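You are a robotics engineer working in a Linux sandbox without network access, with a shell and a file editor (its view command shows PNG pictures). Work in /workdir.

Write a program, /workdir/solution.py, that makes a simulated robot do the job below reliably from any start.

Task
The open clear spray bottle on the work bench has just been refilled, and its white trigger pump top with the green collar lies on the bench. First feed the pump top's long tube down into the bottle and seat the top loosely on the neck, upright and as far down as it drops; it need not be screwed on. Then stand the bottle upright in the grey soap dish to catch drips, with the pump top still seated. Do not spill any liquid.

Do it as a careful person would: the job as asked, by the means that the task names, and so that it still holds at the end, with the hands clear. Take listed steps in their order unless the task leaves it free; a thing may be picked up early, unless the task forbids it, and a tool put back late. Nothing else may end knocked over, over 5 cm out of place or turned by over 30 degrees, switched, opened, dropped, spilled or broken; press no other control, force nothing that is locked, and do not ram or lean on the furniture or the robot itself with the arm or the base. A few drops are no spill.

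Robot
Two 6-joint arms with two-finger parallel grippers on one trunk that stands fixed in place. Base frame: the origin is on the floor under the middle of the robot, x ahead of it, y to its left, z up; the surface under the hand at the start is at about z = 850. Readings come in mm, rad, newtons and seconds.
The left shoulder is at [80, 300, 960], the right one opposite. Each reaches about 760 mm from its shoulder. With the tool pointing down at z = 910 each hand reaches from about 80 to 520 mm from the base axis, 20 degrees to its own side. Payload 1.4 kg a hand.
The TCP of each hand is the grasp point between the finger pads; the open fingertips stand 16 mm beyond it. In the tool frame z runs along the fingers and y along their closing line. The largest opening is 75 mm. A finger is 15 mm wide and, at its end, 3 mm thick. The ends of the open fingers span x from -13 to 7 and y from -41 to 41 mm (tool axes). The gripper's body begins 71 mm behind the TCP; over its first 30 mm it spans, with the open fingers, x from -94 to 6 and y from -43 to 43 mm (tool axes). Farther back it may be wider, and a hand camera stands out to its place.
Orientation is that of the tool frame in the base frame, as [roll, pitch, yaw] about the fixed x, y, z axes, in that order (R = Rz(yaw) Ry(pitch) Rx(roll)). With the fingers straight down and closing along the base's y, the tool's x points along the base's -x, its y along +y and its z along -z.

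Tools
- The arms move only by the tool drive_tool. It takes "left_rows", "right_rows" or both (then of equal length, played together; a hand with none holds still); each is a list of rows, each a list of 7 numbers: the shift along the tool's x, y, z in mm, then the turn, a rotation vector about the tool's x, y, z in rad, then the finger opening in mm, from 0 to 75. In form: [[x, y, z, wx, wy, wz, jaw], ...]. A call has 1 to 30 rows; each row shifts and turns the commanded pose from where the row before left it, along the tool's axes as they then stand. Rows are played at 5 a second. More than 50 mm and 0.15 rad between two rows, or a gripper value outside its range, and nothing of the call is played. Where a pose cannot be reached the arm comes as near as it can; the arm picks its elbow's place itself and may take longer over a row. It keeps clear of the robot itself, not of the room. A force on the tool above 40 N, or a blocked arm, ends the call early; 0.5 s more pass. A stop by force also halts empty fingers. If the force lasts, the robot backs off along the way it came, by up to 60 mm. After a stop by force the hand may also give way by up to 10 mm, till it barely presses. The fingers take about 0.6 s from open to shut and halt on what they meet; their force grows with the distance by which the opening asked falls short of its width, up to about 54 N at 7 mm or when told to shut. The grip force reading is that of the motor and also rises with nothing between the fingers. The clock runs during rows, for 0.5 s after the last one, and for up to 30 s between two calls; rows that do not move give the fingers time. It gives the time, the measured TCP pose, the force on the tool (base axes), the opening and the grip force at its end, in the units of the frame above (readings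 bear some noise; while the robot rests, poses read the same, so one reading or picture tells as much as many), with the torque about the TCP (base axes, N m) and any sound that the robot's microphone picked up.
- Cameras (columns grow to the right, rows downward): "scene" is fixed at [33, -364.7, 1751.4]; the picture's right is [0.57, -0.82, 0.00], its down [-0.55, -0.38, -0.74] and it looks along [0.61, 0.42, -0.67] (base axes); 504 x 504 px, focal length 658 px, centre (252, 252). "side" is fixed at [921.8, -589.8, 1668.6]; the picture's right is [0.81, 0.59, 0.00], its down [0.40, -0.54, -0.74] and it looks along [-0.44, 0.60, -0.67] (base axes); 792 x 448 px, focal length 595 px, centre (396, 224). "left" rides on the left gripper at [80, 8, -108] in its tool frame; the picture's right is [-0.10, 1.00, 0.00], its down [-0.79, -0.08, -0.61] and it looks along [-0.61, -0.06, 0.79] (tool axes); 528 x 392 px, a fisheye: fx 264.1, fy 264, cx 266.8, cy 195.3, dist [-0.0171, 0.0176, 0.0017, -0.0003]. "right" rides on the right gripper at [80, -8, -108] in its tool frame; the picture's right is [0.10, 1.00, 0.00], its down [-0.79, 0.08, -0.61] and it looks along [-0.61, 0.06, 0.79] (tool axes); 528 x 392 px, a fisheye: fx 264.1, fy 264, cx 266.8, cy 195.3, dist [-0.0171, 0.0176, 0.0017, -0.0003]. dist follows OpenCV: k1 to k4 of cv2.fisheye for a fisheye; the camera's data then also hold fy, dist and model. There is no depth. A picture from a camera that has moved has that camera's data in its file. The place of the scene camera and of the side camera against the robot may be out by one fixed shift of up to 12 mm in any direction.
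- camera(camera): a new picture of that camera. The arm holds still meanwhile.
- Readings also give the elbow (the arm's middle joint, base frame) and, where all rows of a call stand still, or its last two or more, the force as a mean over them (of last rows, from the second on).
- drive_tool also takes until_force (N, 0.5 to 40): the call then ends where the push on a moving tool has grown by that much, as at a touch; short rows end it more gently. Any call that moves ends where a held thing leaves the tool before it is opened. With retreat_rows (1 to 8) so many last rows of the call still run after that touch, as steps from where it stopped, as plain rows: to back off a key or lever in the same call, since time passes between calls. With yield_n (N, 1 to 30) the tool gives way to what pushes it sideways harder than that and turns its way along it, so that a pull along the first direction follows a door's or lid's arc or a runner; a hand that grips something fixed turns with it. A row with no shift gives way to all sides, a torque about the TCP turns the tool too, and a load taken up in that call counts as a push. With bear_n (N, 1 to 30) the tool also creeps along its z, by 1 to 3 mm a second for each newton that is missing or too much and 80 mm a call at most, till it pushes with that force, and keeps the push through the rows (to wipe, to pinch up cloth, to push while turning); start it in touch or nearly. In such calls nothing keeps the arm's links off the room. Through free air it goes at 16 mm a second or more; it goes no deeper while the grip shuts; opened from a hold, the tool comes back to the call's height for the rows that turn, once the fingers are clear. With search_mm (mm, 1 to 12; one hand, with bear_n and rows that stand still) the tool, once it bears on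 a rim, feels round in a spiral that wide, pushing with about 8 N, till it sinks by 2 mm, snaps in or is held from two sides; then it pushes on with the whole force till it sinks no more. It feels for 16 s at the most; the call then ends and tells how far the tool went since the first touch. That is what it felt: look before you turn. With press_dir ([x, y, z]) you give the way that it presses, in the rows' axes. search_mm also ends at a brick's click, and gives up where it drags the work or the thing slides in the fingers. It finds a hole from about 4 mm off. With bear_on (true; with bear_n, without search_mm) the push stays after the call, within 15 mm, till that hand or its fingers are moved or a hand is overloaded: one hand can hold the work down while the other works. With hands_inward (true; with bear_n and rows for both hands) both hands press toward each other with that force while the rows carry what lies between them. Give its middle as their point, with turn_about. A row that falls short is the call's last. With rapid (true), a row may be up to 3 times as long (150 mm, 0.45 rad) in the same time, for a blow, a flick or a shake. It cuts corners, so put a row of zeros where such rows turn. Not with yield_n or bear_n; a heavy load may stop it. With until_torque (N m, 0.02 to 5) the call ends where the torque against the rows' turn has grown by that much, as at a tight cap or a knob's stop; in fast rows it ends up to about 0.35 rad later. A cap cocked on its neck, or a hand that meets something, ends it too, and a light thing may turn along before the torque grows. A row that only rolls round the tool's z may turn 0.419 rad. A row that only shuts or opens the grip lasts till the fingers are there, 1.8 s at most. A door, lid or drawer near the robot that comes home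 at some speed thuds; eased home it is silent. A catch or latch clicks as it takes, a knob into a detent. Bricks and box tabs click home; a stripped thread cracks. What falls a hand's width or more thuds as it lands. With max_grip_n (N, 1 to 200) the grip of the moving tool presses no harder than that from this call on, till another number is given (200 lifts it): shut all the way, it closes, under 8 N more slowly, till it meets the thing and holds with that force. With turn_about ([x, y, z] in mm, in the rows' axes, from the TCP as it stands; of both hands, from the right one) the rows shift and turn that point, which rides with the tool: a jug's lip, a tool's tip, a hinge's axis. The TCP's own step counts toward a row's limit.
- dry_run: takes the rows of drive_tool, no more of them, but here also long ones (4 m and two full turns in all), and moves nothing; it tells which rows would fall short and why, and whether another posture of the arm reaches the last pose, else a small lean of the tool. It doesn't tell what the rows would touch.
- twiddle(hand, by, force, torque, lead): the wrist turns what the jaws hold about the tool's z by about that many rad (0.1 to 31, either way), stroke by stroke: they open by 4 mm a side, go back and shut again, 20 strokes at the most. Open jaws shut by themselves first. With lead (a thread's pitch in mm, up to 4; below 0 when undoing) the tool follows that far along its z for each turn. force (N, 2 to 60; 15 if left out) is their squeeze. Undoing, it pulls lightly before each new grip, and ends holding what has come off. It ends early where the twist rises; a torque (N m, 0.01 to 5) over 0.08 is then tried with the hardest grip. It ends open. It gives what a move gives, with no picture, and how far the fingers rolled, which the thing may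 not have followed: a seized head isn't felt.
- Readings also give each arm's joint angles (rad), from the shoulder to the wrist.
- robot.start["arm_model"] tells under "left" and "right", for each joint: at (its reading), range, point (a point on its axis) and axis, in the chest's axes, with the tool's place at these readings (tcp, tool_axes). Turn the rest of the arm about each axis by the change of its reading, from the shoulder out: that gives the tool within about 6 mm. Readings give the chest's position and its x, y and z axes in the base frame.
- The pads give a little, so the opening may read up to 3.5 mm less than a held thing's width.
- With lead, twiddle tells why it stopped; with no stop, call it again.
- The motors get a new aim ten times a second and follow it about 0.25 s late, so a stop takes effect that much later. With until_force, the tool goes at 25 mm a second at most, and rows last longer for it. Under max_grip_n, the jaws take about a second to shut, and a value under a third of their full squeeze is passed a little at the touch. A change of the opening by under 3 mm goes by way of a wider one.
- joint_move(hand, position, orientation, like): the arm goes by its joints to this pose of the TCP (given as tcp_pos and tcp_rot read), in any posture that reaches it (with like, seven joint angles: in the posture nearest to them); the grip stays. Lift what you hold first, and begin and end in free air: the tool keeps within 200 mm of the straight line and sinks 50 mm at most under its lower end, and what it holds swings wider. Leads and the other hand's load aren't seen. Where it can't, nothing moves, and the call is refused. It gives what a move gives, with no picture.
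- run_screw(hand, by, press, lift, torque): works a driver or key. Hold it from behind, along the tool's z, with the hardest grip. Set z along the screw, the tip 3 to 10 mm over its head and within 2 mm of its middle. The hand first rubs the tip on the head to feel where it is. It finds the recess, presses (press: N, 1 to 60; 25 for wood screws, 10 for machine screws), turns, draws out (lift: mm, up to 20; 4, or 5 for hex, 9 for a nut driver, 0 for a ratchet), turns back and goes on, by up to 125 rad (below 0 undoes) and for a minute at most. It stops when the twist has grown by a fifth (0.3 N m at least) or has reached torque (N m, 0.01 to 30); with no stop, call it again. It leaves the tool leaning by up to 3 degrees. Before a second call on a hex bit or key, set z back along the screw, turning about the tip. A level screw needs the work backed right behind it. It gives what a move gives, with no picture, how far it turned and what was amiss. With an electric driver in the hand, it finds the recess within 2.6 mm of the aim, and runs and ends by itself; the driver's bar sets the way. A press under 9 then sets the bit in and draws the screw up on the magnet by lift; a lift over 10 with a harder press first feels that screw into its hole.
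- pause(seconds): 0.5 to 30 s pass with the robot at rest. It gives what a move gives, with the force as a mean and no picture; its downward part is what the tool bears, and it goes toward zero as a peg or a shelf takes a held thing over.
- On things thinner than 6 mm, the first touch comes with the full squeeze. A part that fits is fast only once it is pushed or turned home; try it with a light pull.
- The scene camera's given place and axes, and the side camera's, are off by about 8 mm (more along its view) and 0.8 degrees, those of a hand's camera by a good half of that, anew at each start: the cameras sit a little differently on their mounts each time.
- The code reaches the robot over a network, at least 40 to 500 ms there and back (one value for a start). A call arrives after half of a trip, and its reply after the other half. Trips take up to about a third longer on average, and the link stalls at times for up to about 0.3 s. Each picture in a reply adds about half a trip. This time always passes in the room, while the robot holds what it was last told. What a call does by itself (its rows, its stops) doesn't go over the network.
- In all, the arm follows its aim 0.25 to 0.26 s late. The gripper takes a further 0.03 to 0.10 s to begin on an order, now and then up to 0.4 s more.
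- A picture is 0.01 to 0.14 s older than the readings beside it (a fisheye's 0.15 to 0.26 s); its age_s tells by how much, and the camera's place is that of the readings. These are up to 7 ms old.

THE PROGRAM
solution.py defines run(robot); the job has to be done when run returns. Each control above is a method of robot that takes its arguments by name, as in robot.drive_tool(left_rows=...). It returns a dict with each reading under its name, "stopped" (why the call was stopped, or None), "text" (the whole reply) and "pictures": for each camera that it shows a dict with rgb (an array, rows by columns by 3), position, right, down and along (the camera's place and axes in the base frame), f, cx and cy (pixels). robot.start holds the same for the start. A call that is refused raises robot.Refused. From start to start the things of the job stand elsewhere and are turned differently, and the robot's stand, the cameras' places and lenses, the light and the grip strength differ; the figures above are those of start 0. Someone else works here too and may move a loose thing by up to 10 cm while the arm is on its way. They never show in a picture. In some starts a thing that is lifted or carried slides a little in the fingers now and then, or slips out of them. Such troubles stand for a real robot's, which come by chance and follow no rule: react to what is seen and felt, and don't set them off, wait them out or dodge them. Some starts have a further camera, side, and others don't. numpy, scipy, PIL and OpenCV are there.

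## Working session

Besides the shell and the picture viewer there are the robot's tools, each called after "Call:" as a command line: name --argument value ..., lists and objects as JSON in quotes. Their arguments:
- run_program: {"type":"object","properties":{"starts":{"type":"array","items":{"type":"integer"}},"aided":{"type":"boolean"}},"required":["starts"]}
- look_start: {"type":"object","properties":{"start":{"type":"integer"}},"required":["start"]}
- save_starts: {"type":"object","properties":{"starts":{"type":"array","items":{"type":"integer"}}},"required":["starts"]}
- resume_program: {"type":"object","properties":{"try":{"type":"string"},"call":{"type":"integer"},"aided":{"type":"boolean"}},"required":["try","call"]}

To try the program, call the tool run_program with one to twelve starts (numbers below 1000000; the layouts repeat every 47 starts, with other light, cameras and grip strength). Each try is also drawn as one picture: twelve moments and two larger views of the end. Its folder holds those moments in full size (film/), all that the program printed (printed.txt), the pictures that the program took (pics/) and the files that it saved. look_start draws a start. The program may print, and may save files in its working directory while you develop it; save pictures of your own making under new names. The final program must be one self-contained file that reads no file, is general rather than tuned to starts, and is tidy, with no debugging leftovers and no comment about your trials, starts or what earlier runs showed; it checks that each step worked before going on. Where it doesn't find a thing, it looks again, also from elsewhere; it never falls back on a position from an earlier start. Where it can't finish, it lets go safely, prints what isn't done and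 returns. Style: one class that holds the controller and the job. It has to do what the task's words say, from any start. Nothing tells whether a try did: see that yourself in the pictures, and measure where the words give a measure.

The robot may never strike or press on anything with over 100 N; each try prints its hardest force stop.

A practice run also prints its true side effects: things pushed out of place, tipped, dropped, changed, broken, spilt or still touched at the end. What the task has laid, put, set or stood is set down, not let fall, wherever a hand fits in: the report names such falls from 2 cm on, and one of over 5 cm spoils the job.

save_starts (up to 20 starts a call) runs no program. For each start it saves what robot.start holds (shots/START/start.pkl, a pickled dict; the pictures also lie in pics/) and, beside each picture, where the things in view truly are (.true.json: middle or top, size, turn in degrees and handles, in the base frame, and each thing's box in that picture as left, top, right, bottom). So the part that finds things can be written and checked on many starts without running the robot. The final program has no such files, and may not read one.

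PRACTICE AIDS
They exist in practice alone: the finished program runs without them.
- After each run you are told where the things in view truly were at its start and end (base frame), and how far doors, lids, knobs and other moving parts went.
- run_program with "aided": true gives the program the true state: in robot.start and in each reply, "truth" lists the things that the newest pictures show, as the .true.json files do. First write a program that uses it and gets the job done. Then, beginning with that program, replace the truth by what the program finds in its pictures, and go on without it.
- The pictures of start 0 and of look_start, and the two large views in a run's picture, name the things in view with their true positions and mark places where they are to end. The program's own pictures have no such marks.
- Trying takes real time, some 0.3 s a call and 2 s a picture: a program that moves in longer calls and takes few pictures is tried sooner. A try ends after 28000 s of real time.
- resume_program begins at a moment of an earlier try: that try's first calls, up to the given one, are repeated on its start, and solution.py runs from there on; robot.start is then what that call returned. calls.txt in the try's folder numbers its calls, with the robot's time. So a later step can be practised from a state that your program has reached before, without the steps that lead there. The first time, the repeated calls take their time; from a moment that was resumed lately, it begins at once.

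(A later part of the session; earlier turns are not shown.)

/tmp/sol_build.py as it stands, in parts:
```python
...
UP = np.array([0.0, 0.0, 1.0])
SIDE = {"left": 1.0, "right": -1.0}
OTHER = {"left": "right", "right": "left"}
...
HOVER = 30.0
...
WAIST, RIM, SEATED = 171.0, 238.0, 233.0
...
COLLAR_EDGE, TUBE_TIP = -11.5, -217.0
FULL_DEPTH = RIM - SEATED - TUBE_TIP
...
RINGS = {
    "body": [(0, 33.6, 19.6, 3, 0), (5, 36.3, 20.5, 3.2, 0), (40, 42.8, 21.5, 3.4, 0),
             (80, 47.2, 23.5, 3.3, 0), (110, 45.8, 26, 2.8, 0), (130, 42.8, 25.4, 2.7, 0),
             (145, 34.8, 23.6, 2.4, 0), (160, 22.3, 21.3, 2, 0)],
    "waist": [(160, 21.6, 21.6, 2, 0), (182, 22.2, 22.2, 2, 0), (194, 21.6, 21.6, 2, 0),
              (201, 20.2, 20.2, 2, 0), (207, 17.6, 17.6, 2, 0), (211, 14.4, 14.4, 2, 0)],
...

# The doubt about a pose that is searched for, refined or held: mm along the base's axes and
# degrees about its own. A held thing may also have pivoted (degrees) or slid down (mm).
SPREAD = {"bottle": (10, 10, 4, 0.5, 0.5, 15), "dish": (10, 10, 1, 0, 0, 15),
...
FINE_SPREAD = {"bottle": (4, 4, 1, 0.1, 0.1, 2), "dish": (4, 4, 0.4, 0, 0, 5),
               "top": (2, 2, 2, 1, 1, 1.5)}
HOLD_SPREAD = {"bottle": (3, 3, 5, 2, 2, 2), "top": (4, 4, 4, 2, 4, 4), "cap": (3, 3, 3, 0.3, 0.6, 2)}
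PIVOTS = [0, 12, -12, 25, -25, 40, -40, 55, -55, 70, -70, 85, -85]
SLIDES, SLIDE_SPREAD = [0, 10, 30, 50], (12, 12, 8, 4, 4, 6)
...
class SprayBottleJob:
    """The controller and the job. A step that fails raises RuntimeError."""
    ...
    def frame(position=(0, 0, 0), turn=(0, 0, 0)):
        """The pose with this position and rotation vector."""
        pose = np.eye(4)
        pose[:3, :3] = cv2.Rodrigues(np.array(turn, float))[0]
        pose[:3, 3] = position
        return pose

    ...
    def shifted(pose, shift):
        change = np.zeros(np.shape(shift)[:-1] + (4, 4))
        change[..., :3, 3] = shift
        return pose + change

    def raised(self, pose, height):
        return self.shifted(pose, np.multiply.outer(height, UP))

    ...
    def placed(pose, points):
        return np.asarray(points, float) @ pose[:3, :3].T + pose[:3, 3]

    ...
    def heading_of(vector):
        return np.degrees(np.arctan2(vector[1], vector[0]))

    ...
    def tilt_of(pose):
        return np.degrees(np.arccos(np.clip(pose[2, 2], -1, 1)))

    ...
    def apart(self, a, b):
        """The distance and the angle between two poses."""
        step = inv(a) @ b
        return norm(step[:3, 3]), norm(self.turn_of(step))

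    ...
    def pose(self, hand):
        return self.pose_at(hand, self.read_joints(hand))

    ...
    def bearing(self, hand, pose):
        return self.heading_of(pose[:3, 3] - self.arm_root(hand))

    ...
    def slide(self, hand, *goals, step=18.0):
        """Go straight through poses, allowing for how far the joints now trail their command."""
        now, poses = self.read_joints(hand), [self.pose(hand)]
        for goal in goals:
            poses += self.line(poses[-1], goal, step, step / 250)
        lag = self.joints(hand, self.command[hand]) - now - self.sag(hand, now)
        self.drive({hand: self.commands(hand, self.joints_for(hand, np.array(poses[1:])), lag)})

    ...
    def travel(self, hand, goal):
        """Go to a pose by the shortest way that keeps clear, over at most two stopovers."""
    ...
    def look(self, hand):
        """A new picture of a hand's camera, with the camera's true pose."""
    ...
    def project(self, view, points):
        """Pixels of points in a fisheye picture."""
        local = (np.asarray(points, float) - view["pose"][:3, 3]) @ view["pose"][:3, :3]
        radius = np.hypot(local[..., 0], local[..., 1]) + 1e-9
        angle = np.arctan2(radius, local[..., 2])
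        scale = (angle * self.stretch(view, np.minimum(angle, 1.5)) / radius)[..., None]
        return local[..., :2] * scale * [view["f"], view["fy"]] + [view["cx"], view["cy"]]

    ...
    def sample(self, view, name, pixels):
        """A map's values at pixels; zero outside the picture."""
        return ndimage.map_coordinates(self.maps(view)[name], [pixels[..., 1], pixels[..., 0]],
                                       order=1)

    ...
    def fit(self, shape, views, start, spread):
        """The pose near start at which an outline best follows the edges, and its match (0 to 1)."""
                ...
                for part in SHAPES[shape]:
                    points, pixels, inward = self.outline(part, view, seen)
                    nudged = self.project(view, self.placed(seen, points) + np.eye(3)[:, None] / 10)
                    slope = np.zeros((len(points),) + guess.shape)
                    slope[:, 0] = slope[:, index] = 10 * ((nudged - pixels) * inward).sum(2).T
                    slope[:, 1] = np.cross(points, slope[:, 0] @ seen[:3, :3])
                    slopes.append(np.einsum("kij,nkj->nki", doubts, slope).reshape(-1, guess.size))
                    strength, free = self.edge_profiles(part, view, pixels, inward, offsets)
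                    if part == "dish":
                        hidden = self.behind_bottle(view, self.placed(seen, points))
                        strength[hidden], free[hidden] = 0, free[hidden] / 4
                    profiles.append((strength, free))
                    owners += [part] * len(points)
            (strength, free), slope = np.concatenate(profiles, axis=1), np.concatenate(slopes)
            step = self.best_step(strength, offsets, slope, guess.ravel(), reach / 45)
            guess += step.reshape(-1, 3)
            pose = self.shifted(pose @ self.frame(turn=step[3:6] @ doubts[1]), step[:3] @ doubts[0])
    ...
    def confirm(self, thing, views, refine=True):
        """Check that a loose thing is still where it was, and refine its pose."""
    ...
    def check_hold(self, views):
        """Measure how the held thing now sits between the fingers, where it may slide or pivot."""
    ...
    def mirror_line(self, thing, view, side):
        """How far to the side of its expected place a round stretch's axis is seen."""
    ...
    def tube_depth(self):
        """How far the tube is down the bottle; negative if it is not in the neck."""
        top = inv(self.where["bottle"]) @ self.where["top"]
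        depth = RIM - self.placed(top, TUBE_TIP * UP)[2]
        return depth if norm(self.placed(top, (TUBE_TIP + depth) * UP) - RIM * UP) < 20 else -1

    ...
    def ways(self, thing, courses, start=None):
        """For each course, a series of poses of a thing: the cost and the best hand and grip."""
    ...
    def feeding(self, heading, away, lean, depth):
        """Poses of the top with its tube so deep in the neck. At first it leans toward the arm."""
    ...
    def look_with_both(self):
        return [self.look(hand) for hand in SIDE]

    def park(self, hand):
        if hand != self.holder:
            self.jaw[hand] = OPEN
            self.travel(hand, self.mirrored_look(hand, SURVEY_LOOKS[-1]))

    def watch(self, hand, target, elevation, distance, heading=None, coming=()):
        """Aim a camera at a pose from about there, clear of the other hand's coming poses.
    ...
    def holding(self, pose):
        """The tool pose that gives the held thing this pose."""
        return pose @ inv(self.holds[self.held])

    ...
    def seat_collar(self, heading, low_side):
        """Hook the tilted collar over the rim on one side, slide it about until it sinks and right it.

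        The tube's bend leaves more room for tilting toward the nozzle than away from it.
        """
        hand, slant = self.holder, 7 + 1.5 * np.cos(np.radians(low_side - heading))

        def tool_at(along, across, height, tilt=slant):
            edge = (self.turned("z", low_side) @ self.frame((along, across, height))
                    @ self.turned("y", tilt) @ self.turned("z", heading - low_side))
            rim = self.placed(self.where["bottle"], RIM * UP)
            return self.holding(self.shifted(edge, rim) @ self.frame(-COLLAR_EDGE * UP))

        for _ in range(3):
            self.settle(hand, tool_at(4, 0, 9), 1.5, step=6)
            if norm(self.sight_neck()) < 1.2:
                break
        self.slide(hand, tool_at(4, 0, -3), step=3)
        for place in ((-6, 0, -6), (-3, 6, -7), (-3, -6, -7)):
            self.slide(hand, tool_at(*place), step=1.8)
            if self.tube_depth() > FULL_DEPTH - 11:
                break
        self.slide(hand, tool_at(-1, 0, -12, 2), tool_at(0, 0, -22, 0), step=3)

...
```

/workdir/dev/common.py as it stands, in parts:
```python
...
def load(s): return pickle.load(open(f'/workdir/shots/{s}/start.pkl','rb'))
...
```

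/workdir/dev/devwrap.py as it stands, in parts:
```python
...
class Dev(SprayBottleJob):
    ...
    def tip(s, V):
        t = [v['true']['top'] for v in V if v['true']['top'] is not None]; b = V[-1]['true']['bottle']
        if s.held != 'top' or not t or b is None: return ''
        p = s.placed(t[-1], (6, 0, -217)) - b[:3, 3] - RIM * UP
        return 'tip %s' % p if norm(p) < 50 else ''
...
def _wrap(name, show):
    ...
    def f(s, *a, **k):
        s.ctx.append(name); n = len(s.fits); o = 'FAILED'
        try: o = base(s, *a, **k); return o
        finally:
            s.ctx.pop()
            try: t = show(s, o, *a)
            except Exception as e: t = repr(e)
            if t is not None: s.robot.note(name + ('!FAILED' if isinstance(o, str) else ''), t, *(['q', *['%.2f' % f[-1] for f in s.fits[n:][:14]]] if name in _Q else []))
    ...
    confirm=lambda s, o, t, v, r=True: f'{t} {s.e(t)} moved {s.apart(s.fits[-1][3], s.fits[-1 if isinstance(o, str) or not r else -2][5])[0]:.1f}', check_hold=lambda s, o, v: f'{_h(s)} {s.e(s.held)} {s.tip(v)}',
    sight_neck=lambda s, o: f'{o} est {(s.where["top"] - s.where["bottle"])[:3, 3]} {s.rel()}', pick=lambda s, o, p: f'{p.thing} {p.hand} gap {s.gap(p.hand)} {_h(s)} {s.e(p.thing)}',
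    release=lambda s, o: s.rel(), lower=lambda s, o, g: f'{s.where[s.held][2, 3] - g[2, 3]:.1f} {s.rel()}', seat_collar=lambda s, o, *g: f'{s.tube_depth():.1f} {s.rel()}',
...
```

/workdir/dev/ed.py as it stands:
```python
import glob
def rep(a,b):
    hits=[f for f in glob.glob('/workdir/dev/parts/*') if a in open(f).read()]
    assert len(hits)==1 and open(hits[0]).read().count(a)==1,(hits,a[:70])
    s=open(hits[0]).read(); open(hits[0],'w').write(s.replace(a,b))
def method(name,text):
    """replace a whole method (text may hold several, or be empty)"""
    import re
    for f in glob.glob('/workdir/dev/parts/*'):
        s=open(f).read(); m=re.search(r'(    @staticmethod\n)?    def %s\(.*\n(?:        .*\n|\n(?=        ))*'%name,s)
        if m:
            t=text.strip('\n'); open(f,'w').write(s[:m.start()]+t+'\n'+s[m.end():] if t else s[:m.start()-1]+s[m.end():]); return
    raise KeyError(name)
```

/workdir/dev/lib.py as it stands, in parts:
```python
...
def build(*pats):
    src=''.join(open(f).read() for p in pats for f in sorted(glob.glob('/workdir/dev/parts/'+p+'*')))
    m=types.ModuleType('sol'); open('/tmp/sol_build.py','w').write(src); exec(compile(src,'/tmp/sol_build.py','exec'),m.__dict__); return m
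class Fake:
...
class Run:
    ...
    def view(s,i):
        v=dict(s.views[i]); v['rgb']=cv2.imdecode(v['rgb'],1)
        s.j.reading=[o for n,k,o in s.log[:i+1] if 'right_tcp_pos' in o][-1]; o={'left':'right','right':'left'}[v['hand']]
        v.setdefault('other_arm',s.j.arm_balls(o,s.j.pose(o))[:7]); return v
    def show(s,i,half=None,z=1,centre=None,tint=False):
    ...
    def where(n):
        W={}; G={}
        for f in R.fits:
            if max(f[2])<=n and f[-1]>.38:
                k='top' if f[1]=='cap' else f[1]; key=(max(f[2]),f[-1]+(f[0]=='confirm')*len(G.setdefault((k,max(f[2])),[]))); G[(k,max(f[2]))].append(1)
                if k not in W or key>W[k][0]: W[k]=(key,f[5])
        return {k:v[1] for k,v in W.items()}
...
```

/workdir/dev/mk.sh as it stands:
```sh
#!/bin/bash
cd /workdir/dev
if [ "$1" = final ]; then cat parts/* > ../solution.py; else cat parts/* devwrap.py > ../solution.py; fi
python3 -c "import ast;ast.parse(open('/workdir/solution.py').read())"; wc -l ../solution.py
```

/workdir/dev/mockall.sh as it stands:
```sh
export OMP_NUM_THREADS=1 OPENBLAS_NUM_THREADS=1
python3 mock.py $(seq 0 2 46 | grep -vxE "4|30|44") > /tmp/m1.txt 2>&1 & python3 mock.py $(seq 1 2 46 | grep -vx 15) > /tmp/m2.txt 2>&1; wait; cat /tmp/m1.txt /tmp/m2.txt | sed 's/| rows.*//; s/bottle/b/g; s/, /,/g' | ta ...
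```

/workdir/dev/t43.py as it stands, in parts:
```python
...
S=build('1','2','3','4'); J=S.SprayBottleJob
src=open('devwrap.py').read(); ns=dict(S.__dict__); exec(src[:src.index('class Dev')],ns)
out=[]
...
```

```bash
cd /workdir/dev; cat > /tmp/v.py <<'EOF'
from lib import *
S=build('1','2','3','4'); R=Run(S,'042_start4043')
ims=[R.show(i) for i in (66,67,92,93,103,104)]
cv2.imwrite('a.png',np.vstack([np.hstack(ims[0::2]),np.hstack(ims[1::2])])[...,::-1])
EOF
PYTHONPATH=. python3 /tmp/v.py
```

```text
Traceback (most recent call last):
  File "/tmp/v.py", line 1, in <module>
    from lib import *
  File "/workdir/dev/lib.py", line 1, in <module>
    from common import *
  File "/workdir/dev/common.py", line 1, in <module>
    import pickle, json, glob, os, numpy as np, cv2
ModuleNotFoundError: No module named 'cv2'
```

View /workdir/dev/a.png

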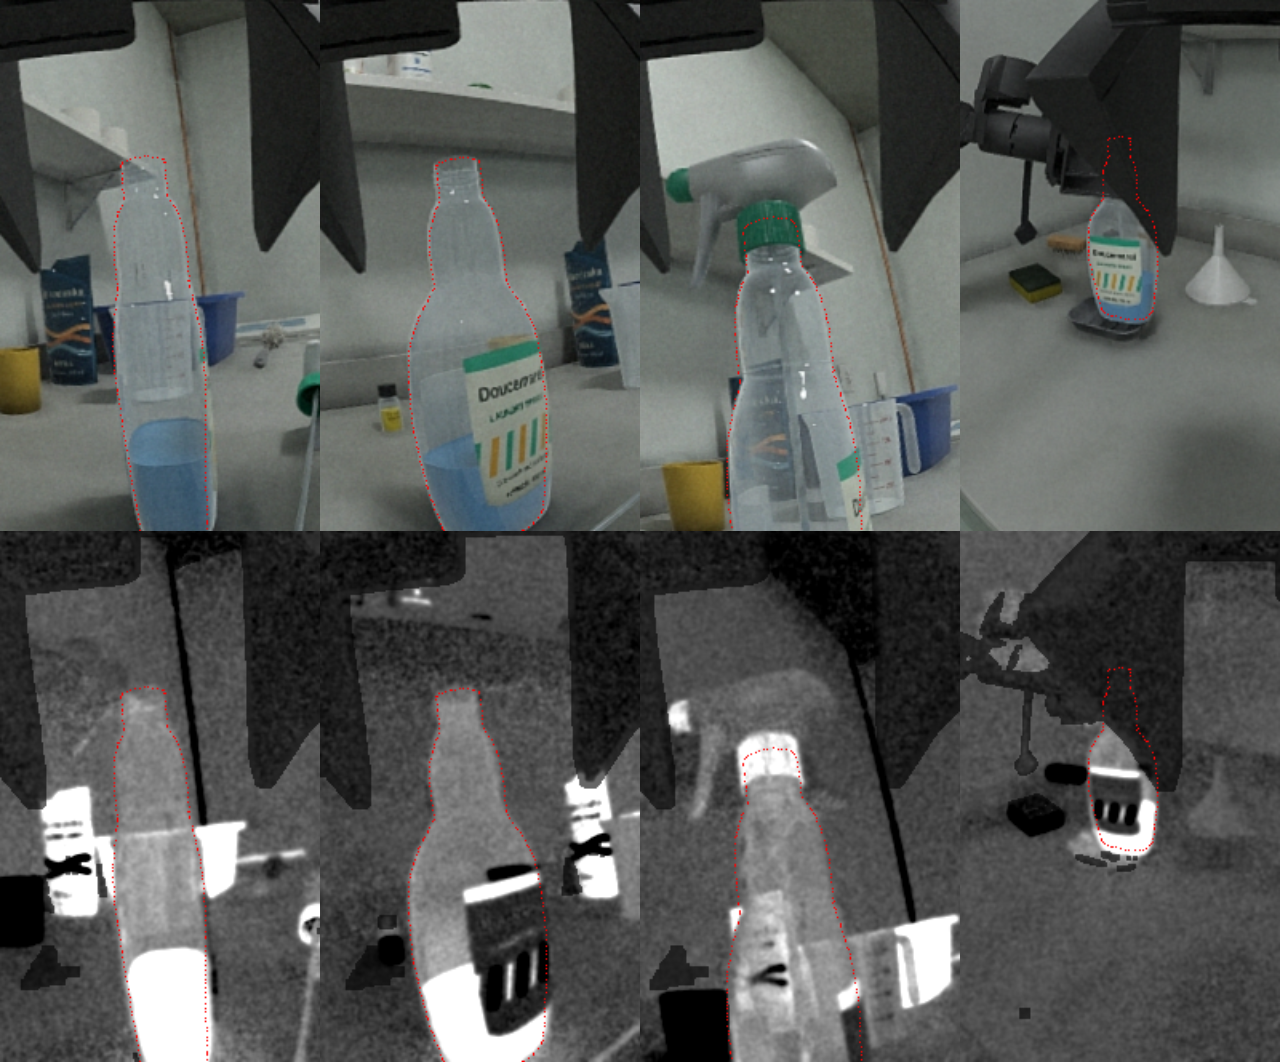

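```bash
cd /workdir/dev; cp /tmp/v.py t48.py; python3 t48.py; awk '$1>=55 && $1<=125' ../runs/039_start3056/dbg.txt | cut -c1-170 | sed 's/  */ /g'; head -5 ../runs/042_start4043/dbg.txt | cut -c1-200;  head -5 ../runs/039_start3056/dbg.txt | cut -c1-200
```

```text
58 confirm top ? moved 1.5 q 0.77 0.76
61 pick top right gap 31.5 [ -0.6 0. -11. ] [-0.1 0.2 0.3] ?
63 lift 110 ?
65 check_hold [ 1.2 -1.2 -11. ] [-0.7 1.3 -9.3] ? q 0.74
65 plan_feeding right [0. 8.2 9. ]
71 confirm!FAILED bottle err -2.6 3.4 -3.5 / 5 moved 4.7 q 0.36
71 advance!FAILED FAILED t=114.6
71 recover False
75 locate bottle True [ 641.5 -220.1 848.8] err -0.5 -0.1 -1.2 / 6 q 0.76
77 locate bottle True [ 637.1 -217.3 851.2] err -4.9 2.7 1.2 / 3 q 0.70
78 lift 110 ?
80 check_hold [ -0.4 1.5 -11. ] [-0.6 -0.2 -7. ] err 5.3 1.1 -0.8 / 0 -0 -9 q 0.74
80 plan_feeding right [0. 8.2 9. ]
85 confirm bottle err -5.3 4.1 1.1 / 3 moved 1.3 q 0.73 0.73
85 check_hold [ -0. 0.2 -10.5] [ -0.3 -0.3 -15.9] err 7.7 -2.6 -3.1 / 0 -0 -19 tip [-13.6 5.8 33.6] q 0.53 0.45 0.55 0.38 0.40 0.33 0.34 0.33 0.36 0.39 0.27 0.34 0
89 confirm bottle err -5.3 4.1 1.1 / 3 moved 0.8 q 0.74
89 check_hold [ -0. 0.2 -10.4] [ -0.4 -0.1 -16.8] err 7.8 -2.4 -2.1 / 0 -1 -20 tip [-14.7 6.4 17.9] q 0.58 0.44 0.58 0.38 0.49 0.32 0.35 0.32 0.26 0.41 0.27 0.41 0
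93 settle [ 0.4 -0.2 1.2] 0.3
95 confirm bottle err -5.3 4.1 1.1 / 3 moved 1.4 q 0.74
95 check_hold [ -0.3 0.1 -10.4] [ -0.3 -0.1 -16.5] err 7.8 -2.2 -2.7 / 0 -0 -20 tip [-11.1 5.9 13. ] q 0.59 0.44 0.48 0.43 0.49 0.32 0.35 0.33 0.29 0.43 0.30 0.40 0
100 confirm bottle err -3.3 2.1 1.1 / 3 moved 2.4 q 0.74
100 check_hold [ 0.2 -0.1 -10.9] [ -0.3 0.4 -16. ] err 6.4 -0.2 -2.0 / 0 -0 -19 tip [ -5.8 3.5 -23.9] q 0.61 0.48 0.61 0.45 0.50 0.34 0.35 0.35 0.27 0.34 0.33 0.33 
103 confirm bottle err -5.3 4.1 1.1 / 3 moved 1.8 q 0.73
103 check_hold [ 0.6 -0.1 -11.2] [ -0.4 -0.2 -16.9] err 6.1 -0.2 -3.3 / 0 -0 -20 q 0.62 0.53 0.59 0.47 0.59 0.39 0.37 0.33 0.27 0.33 0.29 0.31 0.25
110 check_hold [ 0.4 0.4 -10.6] [ -0.5 -0.4 -16.6] err 5.6 -0.1 -2.9 / -0 -1 -20 q 0.62
114 sight_neck [ 6. -2.9 0. ] est [ 1.4 6. 259.2] TRUE bottle [ 642. -220. 850.] tilt 0 top-b [ -3.4 5.7 263.9] tilt 9
118 sight_neck [ 1.3 -3.2 0. ] est [ 6.6 7.1 257.3] TRUE bottle [ 642. -220. 850.] tilt 0 top-b [ 2.8 6.7 261.4] tilt 9
121 sight_neck [-0.3 0.1 0. ] est [ 8.2 2.6 259.5] TRUE bottle [ 642. -220. 850.] tilt 0 top-b [ 4.1 2.3 263.9] tilt 9
124 seat_collar 221.7 TRUE bottle [ 641. -220. 850.] tilt 0 top-b [ -0.8 -0.4 238.2] tilt 0
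31 calibrate (np.int64(1393), {'left': array([-0. ,  0.5,  0.2,  0.5,  0.1,  2.1]), 'right': array([ 0.2,  0.2,  0.1,  4.8, -1.8, -4. ])})
42 locate bottle True [ 641.1 -218.6  846.1] err -0.9 1.4 -3.9 / 1 q 0.77 0.77 0.76 0.55
42 locate dish True [661.9  84.8 848.3] err -2.1 -0.2 -1.7 / 1 q 0.89 0.89 0.58 0.46
42 locate_top True [ 440.7 -231.2  896.2] err -0.7 1.9 -1.8 / 0 0 -3 depth -1.0 q 0.75 0.78
42 map_clutter (np.float64(315.0), 262)
31 calibrate (np.int64(1681), {'left': array([-0. ,  0.5,  0.3,  0.6,  0. ,  2. ]), 'right': array([ 0.3,  0.2,  0.1,  4.9, -1.7, -4.4])})
42 locate bottle True [ 639.4 -216.6  846.5] err -2.6 3.4 -3.5 / 5 q 0.80 0.80 0.81 0.60
42 locate dish True [661.7  86.2 848.4] err -2.3 1.2 -1.6 / 0 q 0.87 0.87 0.49 0.45
42 locate_top True [ 441.  -231.2  896.8] err -0.4 1.9 -1.3 / 0 0 -3 depth -1.0 q 0.83 0.83
42 map_clutter (np.float64(315.0), 238)
```

View /workdir/dev/a.png

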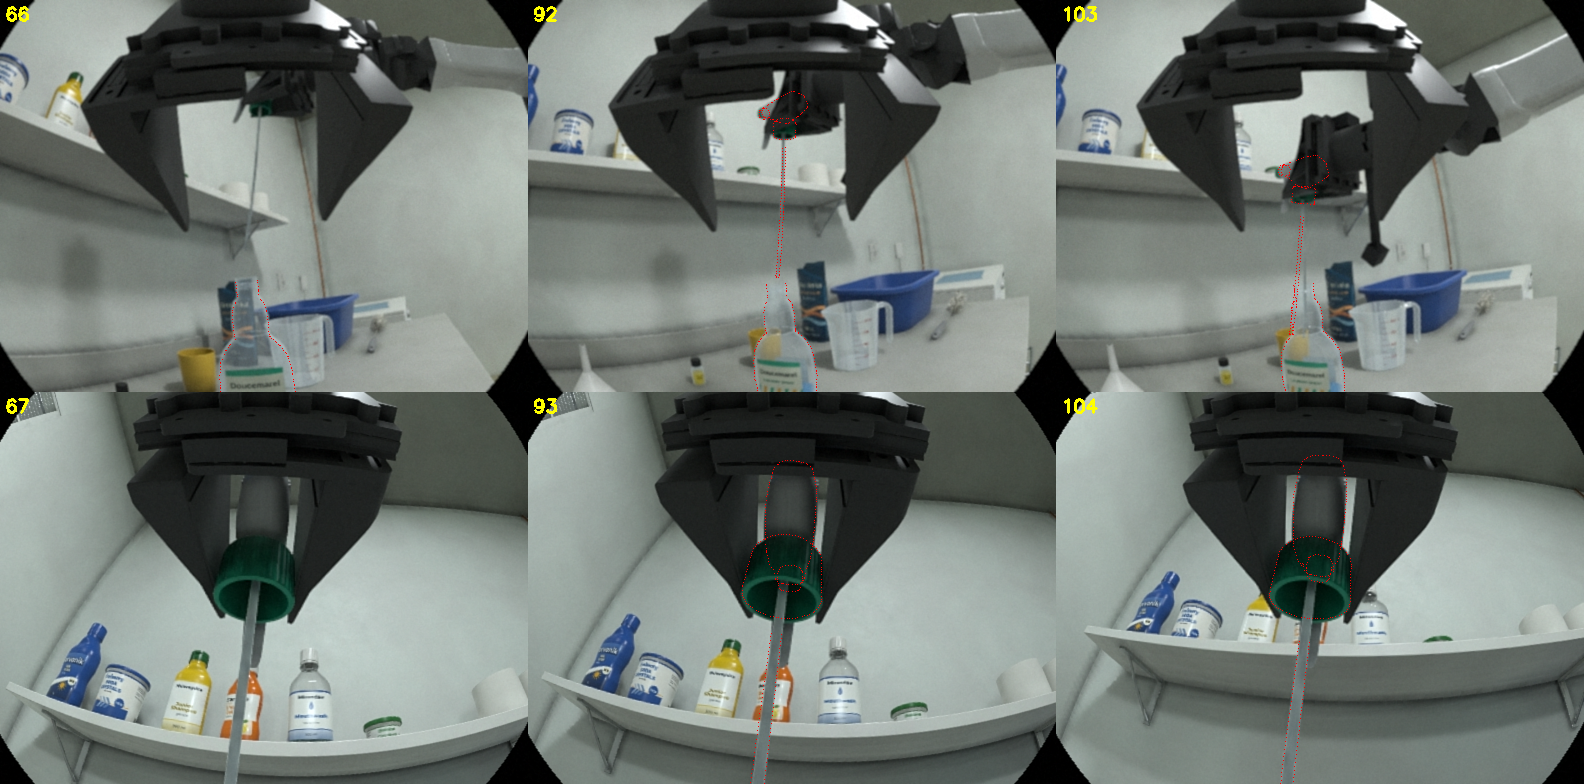

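```bash
cd /workdir/dev; cat > t49.py <<'EOF'
# lateral tip-vs-neck measurement in the watcher's hover views
from lib import *
import sys
from numpy.linalg import norm,inv
np.set_printoptions(suppress=True,precision=1,linewidth=220)
S=build('1','2','3','4'); UP=S.UP
from scipy import ndimage
def mirror(j,pose,view,side,name,values,heights,rings):
    rings=np.transpose(rings)
    axis=j.placed(pose,np.outer(heights,UP)+np.outer(np.interp(heights,rings[0],rings[4]),(1,0,0)))
    points = axis[:, None] + np.outer(np.arange(-180, 181) / 5, side)
    colour = j.sample(view, name, j.project(view, points)).clip(*values)
    rise = ndimage.gaussian_filter(colour, (1.2, 3), order=(0, 1))
    rise /= np.hypot(rise, 0.002)
    rows, middles, leeway = np.ogrid[:len(heights), 120:241, -8:9]
    radii = np.int32(5 * np.interp(heights, *rings[:2]))[rows] + leeway
    paired = np.maximum(rise[rows, middles - radii], 0) * np.maximum(-rise[rows, middles + radii], 0)
    offsets = np.arange(-60, 61) / 5
    return offsets[(paired.sum((0, 2)) / np.hypot(offsets, 9)).argmax()]
out=[]
for d in sorted(sum((glob.glob(f'/workdir/runs/{a}*/dev.pkl') for a in sys.argv[1:]),[])):
    name=d.split('/')[-2]; R=Run(S,name); j=R.j; B=None; G={}
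    for f in R.fits:
        if f[1]=='bottle' and f[0]=='confirm' and f[4]==S.FINE_SPREAD['bottle'] and len(f[2])==1: B=f[5]; n=0; w=R.views[f[2][0]]['hand']
        if f[1]=='bottle' and f[0]=='locate': B=None
        if f[1]=='top' and f[0]=='check_hold' and B is not None and tuple(f[2]) not in G: G[tuple(f[2])]=(B,f[5],w)
    for ids,(B,T,w) in G.items():
        j.where={'bottle':B,'top':T}; tip=j.placed(T,(6,0,-217)); neck=j.placed(B,S.RIM*UP)
        if tip[2]<neck[2]+3 or norm(tip-neck)>60: continue
        v=[R.view(i) for i in ids if R.views[i]['hand']==w][0]; t=[R.views[i]['true']['top'] for i in ids if R.views[i]['true']['top'] is not None]
        side=np.cross(UP,neck-v['pose'][:3,3]); side/=norm(side)
        true=(j.placed(t[-1],(6,0,-217))-v['true']['bottle'][:3,3])@side if t else np.nan
        est=(tip-neck)@side
        mn=j.mirror_line('bottle',v,side); mt=mirror(j,T,v,side,'tint',(-0.03,0.08),np.arange(-215,-135),S.RINGS['tube'])
        fn=(j.placed(j.fit('bottle',[v],B,(10,10,4,.1,.1,2))[0],S.RIM*UP)-neck)@side; ft=(j.placed(j.fit('top',[v],T,(10,10,4,1,1,2))[0],(6,0,-217))-tip)@side
        out.append((name,ids[0],true,est,est+mt-mn,est+ft-fn,mn,fn,mt,ft,j.heading_of(neck-v['pose'][:3,3])))
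pickle.dump(out,open('/tmp/t49_%s.pkl'%sys.argv[1],'wb'))
EOF
export OMP_NUM_THREADS=1 OPENBLAS_NUM_THREADS=1; python3 t49.py 034 035 & python3 t49.py 039 042; wait
python3 - <<'EOF'
import pickle,numpy as np
np.set_printoptions(suppress=True,precision=1,linewidth=220)
o=pickle.load(open('/tmp/t49_034.pkl','rb'))+pickle.load(open('/tmp/t49_039.pkl','rb'))
A=np.array([e[2:] for e in o]); print(len(A),np.isfinite(A[:,0]).sum())
for n,c in (('est',1),('mirror',2),('fit',3)):
    e=A[:,c]-A[:,0]; print(n,'mean %.2f'%np.nanmean(e),np.nanpercentile(abs(e),[50,90,99,100]))
print('neck m-f',np.percentile(abs(A[:,4]-A[:,5]),[50,90,99,100]),'tip m-f',np.percentile(abs(A[:,6]-A[:,7]),[50,90,99,100]))
for e,a in zip(o,A):
    if abs(a[2]-a[3])>2 or abs(a[2]-a[0])>3.5 or abs(a[3]-a[0])>3.5: print(e[:2],a)
EOF
```

```text
147 104
est mean 0.76 [1.2 2.9 4.7 4.9]
mirror mean 0.45 [0.8 3.  4.2 4.4]
fit mean 0.91 [0.8 2.4 4.2 4.3]
neck m-f [0.5 1.9 5.9 7.8] tip m-f [0.3 0.8 1.6 4.9]
('034_start1015', 115) [  nan -12.6 -14.4 -10.9   2.    0.1   0.2   1.7 -45.1]
('034_start1015', 121) [  nan  -2.3  -4.3  -2.1   2.    0.1   0.    0.3 -45.1]
('034_start1015', 125) [  nan  -2.4  -5.   -3.    2.2   0.3  -0.4  -0.3 -45.1]
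('034_start1108', 243) [ -2.2   0.6   0.6   1.8  -0.8  -0.9  -0.8   0.3 -49.3]
('034_start1302', 67) [-21.8 -17.6 -24.8 -17.5   7.   -0.8  -0.2  -0.8 -51.9]
('034_start1302', 73) [ -7.6  -3.6 -10.8  -5.8   7.2   1.9   0.   -0.3 -51.8]
('034_start1302', 76) [ -4.3   0.5  -7.1  -2.    7.2   2.   -0.4  -0.5 -51.8]
('034_start1351', 126) [  nan  -2.4  -4.8  -2.7   1.6   0.1  -0.8  -0.2 -45.8]
('034_start1351', 132) [  nan  -1.7  -3.9  -1.6   1.6   0.1  -0.6   0.3 -45.8]
('035_start1186', 133) [  nan -14.7 -26.1 -31.   -0.6  -0.6 -12.  -16.9 -48.2]
('039_start3413', 74) [ -5.5  -3.7  -5.3  -3.    1.6  -0.5   0.    0.3 -48.1]
('039_start3570', 73) [ -2.8  -2.4  -4.   -1.9   1.8  -0.2   0.2   0.3 -38.8]
('042_start4043', 80) [ -2.6   1.4  -0.2   1.    0.6   0.2  -1.   -0.2 -36.1]
('042_start4118', 63) [ -8.9  -7.5 -10.1  -7.7   1.8  -0.5  -0.8  -0.7 -48.3]
('042_start4118', 69) [ -5.2  -4.3  -6.5  -3.9   2.   -0.2  -0.2   0.1 -48.3]
('042_start4118', 73) [ -2.9  -1.8  -4.2  -1.6   2.   -0.4  -0.4  -0.1 -48.3]
('042_start4283', 75) [ -1.9  -2.1  -6.3  -2.1   5.2  -0.5   1.   -0.5 -42.1]
('042_start4451', 68) [ -6.5  -5.   -2.4  -4.   -1.6  -0.3   1.    0.7 -51.7]
('042_start4451', 74) [ -4.3  -2.7  -0.1  -3.   -1.8   0.5   0.8   0.3 -51.7]
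('042_start4451', 80) [ -5.4  -1.9  -6.9  -1.1   5.8  -0.3   0.8   0.5 -51.7]
```

```bash
cd /workdir/dev; cat mock.py
```

```text
from lib import *
import sys,time
S=build('1','2','3','4'); S.FRICTION*=0; S.STIFFNESS*=1e6
def layout(s):
    t={}
    for k in starts():
        if k%47==s:
            for c in ('left','right','side','scene'):
                try: t.update(truth(k,c))
                except FileNotFoundError: pass
            break
    J=S.SprayBottleJob; W={'bottle':tpose(t,'spray bottle'),'dish':tpose(t,'soap dish')}
    c=t['spray head']['centre']
    W['top']=ttop(t) if s==27 else J.shifted(J.turned('z',-91)@J.turned('y',79),[c[0]-1,c[1]-78,902.7])
    edge=[v['centre'][0]-211 for n,v in t.items() if 'drawer' in n][0]
    cl=[np.r_[v['centre'],60 if 'jug' in n else 35] for n,v in t.items() if any(w in n for w in('jug','sponge','funnel','vial','bar of'))]
    return load(k),W,edge,np.array(cl)
class Rob:
    class Refused(Exception): pass
    def __init__(s,st): s.start=st; s.o=dict(st); s.o['text']=''; s.o['stopped']=None; s.rows=0; s.calls=0; s.room=99
    def drive_tool(s,max_grip_n,**k):
        s.o=dict(s.o); s.calls+=1; j=s.job; P={h:[j.read_pose(h)] for h in S.SIDE}
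        for n,rows in k.items():
            h=n[:-5]; T=j.read_pose(h); assert 0<len(rows)<=30
            for r in rows:
                assert np.linalg.norm(r[:3])<=50 and np.linalg.norm(r[3:6])<=.15
                T=T@j.frame(r[:3],r[3:6]); P[h].append(T)
            s.o[h+'_tcp_pos']=T[:3,3]; s.o[h+'_tcp_rot']=Rot.from_matrix(T[:3,:3]).as_euler('xyz'); s.o[h+'_finger_gap']=max(r[6],getattr(j,'w',36))
        A,B=(j.arm_balls(h,np.array(P[h])) for h in S.SIDE)
        s.room=min(s.room,(np.linalg.norm(A[:,:,None,:3]-B[:,None,:,:3],axis=-1)-A[:,:,None,3]-B[:,None,:,3]).min())
        s.rows+=len(rows); return s.o
class M(S.SprayBottleJob):
    looks=0
    def look(s,h): s.looks+=1; return {'hand':h}
    def calibrate(s,v): return 999
    def find_bench_edge(s,v): s.bench_edge=s.edge; s.where=dict(s.W)
    def map_clutter(s,v): s.clutter=s.cl
    def locate(s,*a): return True
    def locate_top(s,v):
        if s.tube_depth()>0:
            for h in S.SIDE: s.watch(h,s.raised(s.where['bottle'],233),8,290)
        return True
    def confirm(s,*a): pass
    def check_hold(s,*a): pass
    def sight_neck(s): return np.zeros(3)
    def cheapest(s,th,c,*a):
        s.c=c.min(initial=999); return super().cheapest(th,c,*a)
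    def pick(s,p):
        s.w=S.WIDTH[p.thing]; s.txt+=' c%.0f'%s.c
        T=s.where[p.thing]@p.grip; s.txt+=' %s:%s(%.0f,%.0f)'%(p.hand[0],p.thing,s.heading_of(p.grip[:3,2] if p.thing=='top' else T[:3,2]),s.tilt_of(p.grip)-90); super().pick(p)
    def shows_dish(s,v): return True
    def feed_tube(s,st): s.txt+=' feed%s'%st.goal.round().astype(int).tolist(); super().feed_tube(st); s.txt+=' ang%.0f'%(s.heading_of(s.pose('right')[:3,2])-s.heading_of(s.pose('left')[:3,2]))
    def put_aside(s): th=s.held; super().put_aside(); s.txt+=' aside%s'%s.where[th][:2,3].round()
    def release(s):
        for th in s.holds: s.holds[th]=np.linalg.inv(s.pose(s.holder))@s.raised(s.where[th],5)
        super().release()
def go(s,mod=None):
    st,W,edge,cl=layout(s)
    if mod: mod(W,edge)
    r=Rob(st); j=M(r); r.job=j; j.W,j.edge,j.cl,j.txt=W,edge,cl,''; t=time.time(); j.run()
    print(s,'g%d'%r.room,j.txt,'| rows',r.rows,'calls',r.calls,'pics',j.looks,'%.0fs'%(time.time()-t),flush=True)
if __name__=='__main__':
    import warnings; warnings.simplefilter('ignore')
    for s in [int(a) for a in sys.argv[1:]] or sorted({k%47 for k in starts()}): go(s)
```

```bash
cd /workdir/dev; cat > /tmp/e.py <<'EOF'
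from ed import *
method("settle",'''
    def settle(self, hand, goal, within=2.0, step=18.0):
        """Go straight to a pose and correct until the tool is there; under load, height counts less."""
        for _ in range(4):
            miss = (self.pose(hand) - goal)[:3, 3] / (1, 1, 1 + 0.4 * self.load[hand])
            if norm(miss) < within and self.apart(self.pose(hand), goal)[1] < 0.008 + 0.004 * within:
                return
            self.slide(hand, goal, step=step)
''')
method("sight_neck",'''
    def end_offset(self, thing, view, side):
        """How far to the side of its expected place the bottle's rim or the tube's tip is seen."""
        seen, _ = self.fit(thing, [view], self.where[thing], SIGHT_SPREAD[thing])
        return self.placed(seen - self.where[thing], {"bottle": RIM, "top": TUBE_TIP}[thing] * UP) @ side

    def sight_neck(self, views, offset_of):
        """Correct the neck's place against the top by what each view shows across its sight."""
        sides = np.cross(UP, [(self.where["bottle"] - view["pose"])[:3, 3] for view in views])
        sides /= norm(sides, axis=1, keepdims=True)
        offsets = [offset_of("bottle", view, side) - offset_of("top", view, side)
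                   for view, side in zip(views, sides)]
        correction = np.linalg.lstsq(sides, offsets, rcond=0.2)[0].clip(-7, 7)
        self.where["bottle"] = self.shifted(self.where["bottle"], correction)
        return correction
''')
rep("if norm(self.sight_neck()) < 1.2:","if norm(self.sight_neck(self.look_with_both(), self.mirror_line)) < 1.2:")
rep('PIVOTS = [0,','SIGHT_SPREAD = {"bottle": (10, 10, 4, 0.1, 0.1, 2), "top": (10, 10, 4, 1, 1, 2)}\nPIVOTS = [0,')
rep("# The doubt about a pose that is searched for, refined or held: mm along the base's axes and\n# degrees about its own.","# The doubt about a pose that is searched for, refined, held or sighted: mm along the base's axes\n# and degrees about its own.")
method("feed_tube",'''
    def sight_tube(self, coming):
        """Look at the tube over the neck from three sides, clear of the holding hand's coming poses."""
        watcher, rim, views = OTHER[self.holder], self.raised(self.where["bottle"], RIM), []
        for turn in (-45, 15, -15):
            self.watch(watcher, rim, 14, 340, self.bearing(watcher, rim) + turn * SIDE[watcher], coming)
            views.append(self.look(watcher))
        self.confirm("bottle", views)
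        self.check_hold(views + [self.look(self.holder)])
        self.sight_neck(views, self.end_offset)

    def feed_tube(self, plan):
        """Lead the tube down through the neck while the other hand watches."""
        hand, watcher = self.holder, OTHER[self.holder]

        def tool_at(depth):
            return self.holding(self.feeding(*plan.goal, depth))

        def advance_to(depth):
            depths = np.append(np.arange(max(self.tube_depth(), -HOVER) + 12, depth - 3, 12), depth)
            self.way_out = {hand: tool_at(np.linspace(depths[0] - 12, -HOVER, 15))}
            self.slide(hand, *tool_at(depths))
            if self.apart(self.pose(hand), tool_at(depth))[0] > 12:
                raise RuntimeError("the tube does not go down")
            self.settle(hand, tool_at(depth))

        self.park(watcher)
        self.travel(hand, tool_at(-HOVER))
        self.sight_tube(tool_at([80, FULL_DEPTH, -HOVER]))
        for depth in (-15, -8, 25, 90, 180):
            if depth > -15:
                watched = self.look(watcher)
                self.confirm("bottle", [watched], refine=False)
                self.check_hold([watched, self.look(hand)])
            turn = self.tilt_of(inv(self.holds["top"]) @ inv(plan.grip))
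            if turn > 6 and np.isinf(self.ways("top", self.feeding(*plan.goal, [[depth, 210]]))[0]):
                raise RuntimeError("the top has turned too far in the fingers")
            if depth <= 25:
                self.settle(hand, tool_at(min(depth, -8)), 1.2)
            elif self.tube_depth() < 0:
                raise RuntimeError("the tube is not in the neck")
            if depth > 0:
                advance_to(depth)
''')
EOF
PYTHONPATH=. python3 /tmp/e.py; grep -n "tries" parts/*; grep -n "heading is None" -B6 -A3 parts/45_job.py | head -5
cat > t50.py <<'EOF'
# check_hold with the tube in the neck: with and without hiding the tube inside the bottle
from lib import *
import sys,types
from numpy.linalg import norm,inv
S=build('1','2','3','4'); src=open('/tmp/sol_build.py').read()
src=''.join(open(f).read() for f in sorted(glob.glob('/workdir/dev/parts/*')))
S2=types.ModuleType('s2'); exec(src.replace('if part == "dish":','if part in ("dish", "tube"):'),S2.__dict__)
out=[]
for d in sorted(sum((glob.glob(f'/workdir/runs/{a}*/dev.pkl') for a in sys.argv[1:]),[])):
    name=d.split('/')[-2]; R=Run(S,name); j2=S2.SprayBottleJob(Fake(R.log[0][2])); j2.__dict__.update(R.state); B=None; G={}
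    for f in R.fits:
        if f[1]=='bottle' and f[0]=='confirm' and f[4]==S.FINE_SPREAD['bottle'] and len(f[2])==1: B=f[5]; w=R.views[f[2][0]]['hand']
        if f[1]=='bottle' and f[0]=='locate': B=None
        if f[1]=='top' and f[0]=='check_hold' and B is not None and tuple(f[2]) not in G: G[tuple(f[2])]=(B,f[3],w)
    for ids,(B,T,w) in G.items():
        V=[R.view(i) for i in ids]; t=[v['true']['top'] for v in V if v['true']['top'] is not None]; row=[]
        for j in (R.j,j2):
            j.reading=R.j.reading; j.where={'bottle':B,'top':T}; j.held='top'; j.holder=S.OTHER[w]; j.holds={'top':inv(j.pose(j.holder))@T}; depth=j.tube_depth()
            if depth<10: break
            fit=j.fit; Q=[]
            j.fit=lambda *a: (Q.append(fit(*a)),Q[-1])[1]
            try: j.check_hold(V)
            except RuntimeError: pass
            del j.fit
            row+=[max(q for _,q in Q),np.degrees(np.arccos(min(1,j.where['top'][:3,2]@(t[-1] if t else T)[:3,2])))]
        if row: out.append((name,ids[0],depth,len(t),*row))
pickle.dump(out,open('/tmp/t50_%s.pkl'%sys.argv[1],'wb'))
EOF
export OMP_NUM_THREADS=1 OPENBLAS_NUM_THREADS=1; python3 t50.py 034 035 & (sleep 2; python3 t50.py 039 042); wait
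python3 - <<'EOF'
import pickle,numpy as np
np.set_printoptions(suppress=True,precision=2,linewidth=220)
o=pickle.load(open('/tmp/t50_034.pkl','rb'))+pickle.load(open('/tmp/t50_039.pkl','rb'))
A=np.array([e[2:] for e in o]); print(len(A))
for m in (A[:,0]<50,A[:,0]>=50): print(np.percentile(A[m,2:],[0,10,50,90,100],axis=0).T)
for e,a in zip(o,A):
    if max(a[3],a[5])>2.2 or min(a[2],a[4])<.48: print(e[:2],a)
EOF
```

```text
21-
22-    def watch(self, hand, target, elevation, distance, heading=None, coming=()):
23-        """Aim a camera at a pose from about there, clear of the other hand's coming poses.
24-
25-        After each setback it looks from another side.
94
[[0.49 0.59 0.65 0.68 0.71]
 [0.14 0.27 0.69 1.18 1.85]
 [0.5  0.6  0.65 0.69 0.71]
 [0.16 0.27 0.69 1.18 1.7 ]]
[[0.52 0.58 0.64 0.68 0.73]
 [0.25 0.54 0.95 3.38 6.48]
 [0.51 0.62 0.66 0.7  0.73]
 [0.2  0.46 1.03 2.1  5.01]]
('034_start1015', 136) [89.8   2.    0.52  3.01  0.51  3.15]
('034_start1302', 122) [89.09  0.    0.56  5.07  0.57  1.2 ]
('034_start1416', 150) [89.96  2.    0.62  2.02  0.65  3.16]
('035_start1186', 152) [89.65  2.    0.63  3.93  0.65  1.53]
('039_start3105', 90) [91.06  2.    0.64  2.59  0.67  2.17]
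('042_start4043', 103) [90.41  2.    0.58  6.48  0.61  1.76]
('042_start4257', 191) [91.89  2.    0.62  5.52  0.63  2.12]
('042_start4283', 89) [88.24  2.    0.6   4.64  0.63  5.01]
('042_start4553', 81) [90.28  2.    0.61  2.73  0.62  1.15]
```

```bash
cd /workdir/dev; cat > /tmp/e.py <<'EOF'
from ed import *
rep('if part == "dish":','if part in ("dish", "tube"):')
EOF
PYTHONPATH=. python3 /tmp/e.py
python3 - <<'EOF'
s=open('mock.py').read()
s=s.replace("def look(s,h): s.looks+=1; return {'hand':h}","def look(s,h): s.looks+=1; return {'hand':h,'pose':s.pose(h)@s.frame((80,0,-108))}")
s=s.replace("def confirm(s,*a): pass","def confirm(s,*a,**k): pass")
s=s.replace("    def sight_neck(s): return np.zeros(3)","""    def sight_neck(s,V,f):
        if len(V)==3: s.txt+=' V'+'/'.join('%.0f@%.0f'%(s.heading_of(d:=(s.raised(s.where['bottle'],238)-v['pose'])[:3,3]),np.linalg.norm(d)/10) for v in V)
        return np.zeros(3)""")
open('mock.py','w').write(s)
s=open('devwrap.py').read()
s=s.replace("sight_neck=lambda s, o: f'{o} est","sight_neck=lambda s, o, *a: f'{o} est")
s=s.replace("try: t = show(s, o, *a)","try: t = show(s, o, *a, *([k['refine']] if 'refine' in k else []))")
open('devwrap.py','w').write(s)
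EOF
bash mockall.sh > /dev/null; cat /tmp/m1.txt /tmp/m2.txt | grep -v '^Done' | sed -E 's/^([0-9]+ g-?[0-9]+).* (V[^ ]*).*/\1 \2/' | paste - - - | cut -c1-250; cat /tmp/m1.txt /tmp/m2.txt | grep -c ^Done
```

```text
0 g54 V-38@34/-28@34/-38@34	2 g41 V-50@34/-30@34/-50@34	6 g35 V-43@34/-13@34/-43@34
8 g43 V-53@34/-33@34/-53@34	10 g33 V-52@34/-32@34/-52@34	12 g31 V-60@34/-20@34/-50@34
14 g34 V-56@34/-26@39/-46@34	16 g33 V-61@34/-41@39/-61@34	18 g45 V-50@34/-30@34/-50@34
20 g35 V-36@34/-26@34/-36@34	22 g46 V-49@34/-19@34/-49@34	24 g46 V-53@34/-13@34/-43@34
26 g47 V-62@34/-22@34/-52@34	28 g33 V-44@34/-14@34/-44@34	32 g33 V-44@34/-14@34/-44@34
34 g45 V-53@34/-33@34/-53@34	36 g39 V-64@34/-24@34/-54@34	38 g33 V-59@34/-29@34/-39@34
40 g48 V-41@34/-21@34/-41@34	42 g35 V-45@34/-25@34/-45@34	46 g46 V-42@34/-32@34/-42@34
1 g33 V-55@34/-36@39/-55@34	3 g46 V-48@34/-28@34/-48@34	5 g46 V-57@34/-37@34/-57@34
7 g33 V-48@34/-28@39/-48@34	9 g47 V-41@34/-31@34/-41@34	11 g35 V-56@34/-16@34/-46@34
13 g47 V-45@34/-35@34/-45@34	17 g35 V-54@34/-14@34/-44@34	19 g33 V-62@34/-22@34/-52@34
21 g37 V-45@34/-15@34/-45@34	23 g35 V-48@34/-8@34/-38@34	25 g46 V-38@34/-28@34/-38@34
27 g41 V-54@34/-14@34/-44@34	29 g47 V-47@34/-27@34/-47@34	31 g35 V-47@34/-7@34/-37@34
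33 g47 V-50@34/-30@34/-50@34	35 g33 V-45@34/-15@34/-45@34	37 g33 V-46@34/-26@39/-46@34
39 g46 V-48@34/-18@34/-48@34	41 g35 V-47@34/-37@34/-47@34	43 g34 V-33@34/-23@34/-33@34
45 g35 V-39@34/-29@34/-39@34		
43
```

```bash
cd /workdir/dev; cat > /tmp/e.py <<'EOF'
from ed import *
rep('''        for turn in (-45, 15, -15):
            self.watch(watcher, rim, 14, 340, self.bearing(watcher, rim) + turn * SIDE[watcher], coming)
''','''        for elevation, turn, poses in ((-4, -40, ()), (-4, 25, ()), (14, -15, coming)):
            self.watch(watcher, rim, elevation, 340, self.bearing(watcher, rim) + turn * SIDE[watcher], poses)
''')
EOF
PYTHONPATH=. python3 /tmp/e.py
bash mockall.sh > /dev/null; cat /tmp/m1.txt /tmp/m2.txt | grep -v '^Done' | sed -E 's/^([0-9]+ g-?[0-9]+).* (V[^ ]*).*/\1 \2/; s/@34//g' | paste - - - - | cut -c1-250; cat /tmp/m1.txt /tmp/m2.txt | grep -c ^Done
```

```text
0 g54 V-43/-28/-38	2 g41 V-65/-10/-50	6 g35 V-68/-3/-43	8 g43 V-68/-23/-53
10 g33 V-77/-22/-52	12 g31 V-65/-20/-50	14 g34 V-51/-16/-46	16 g33 V-66/-31/-61
18 g45 V-65/-10/-50	20 g35 V-71/-6/-36	22 g46 V-64/-9/-49	24 g46 V-58/-3/-43
26 g47 V-67/-12/-52	28 g33 V-69/-4/-44	32 g33 V-69/-4/-44	34 g45 V-78/-23/-53
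36 g39 V-69/-24/-54	38 g33 V-64/-19/-39	40 g48 V-56/-11/-41	42 g35 V-71/-6/-45
46 g46 V-67/-12/-42	1 g33 V-60/-25/-55	3 g46 V-63/-8/-48	5 g46 V-72/-17/-57
7 g33 V-53/-18/-48	9 g47 V-76/-11/-41	11 g35 V-61/-16/-46	13 g47 V-70/-15/-45
17 g35 V-59/-14/-44	19 g33 V-67/-22/-52	21 g37 V-60/-5/-45	23 g35 V-63/2/-38
25 g46 V-63/-8/-38	27 g41 V-59/-14/-44	29 g47 V-62/-7/-47	31 g35 V-52/3/-37
33 g47 V-55/-20/-50	35 g33 V-70/-5/-45	37 g33 V-51/-16/-46	39 g46 V-63/-8/-48
41 g35 V-82/-27/-47	43 g34 V-68/-3/-33	45 g35 V-74/-9/-39	
43
```

```bash
cd /workdir/dev; cat > /tmp/e.py <<'EOF'
from ed import *
rep('''            self.watch(watcher, rim, elevation, 340, self.bearing(watcher, rim) + turn * SIDE[watcher], poses)
''','''            heading = self.bearing(watcher, rim) + turn * SIDE[watcher]
            self.watch(watcher, rim, elevation, 340, heading, poses)
''')
EOF
PYTHONPATH=. python3 /tmp/e.py; ./mk.sh; python3 -c "
print([47*(107+i)+l for i,l in enumerate((1,0,2,3,5,7,8,10,13,14,16,17))])"
```

```text
1602 ../solution.py
[5030, 5076, 5125, 5173, 5222, 5271, 5319, 5368, 5418, 5466, 5515, 5563]
```

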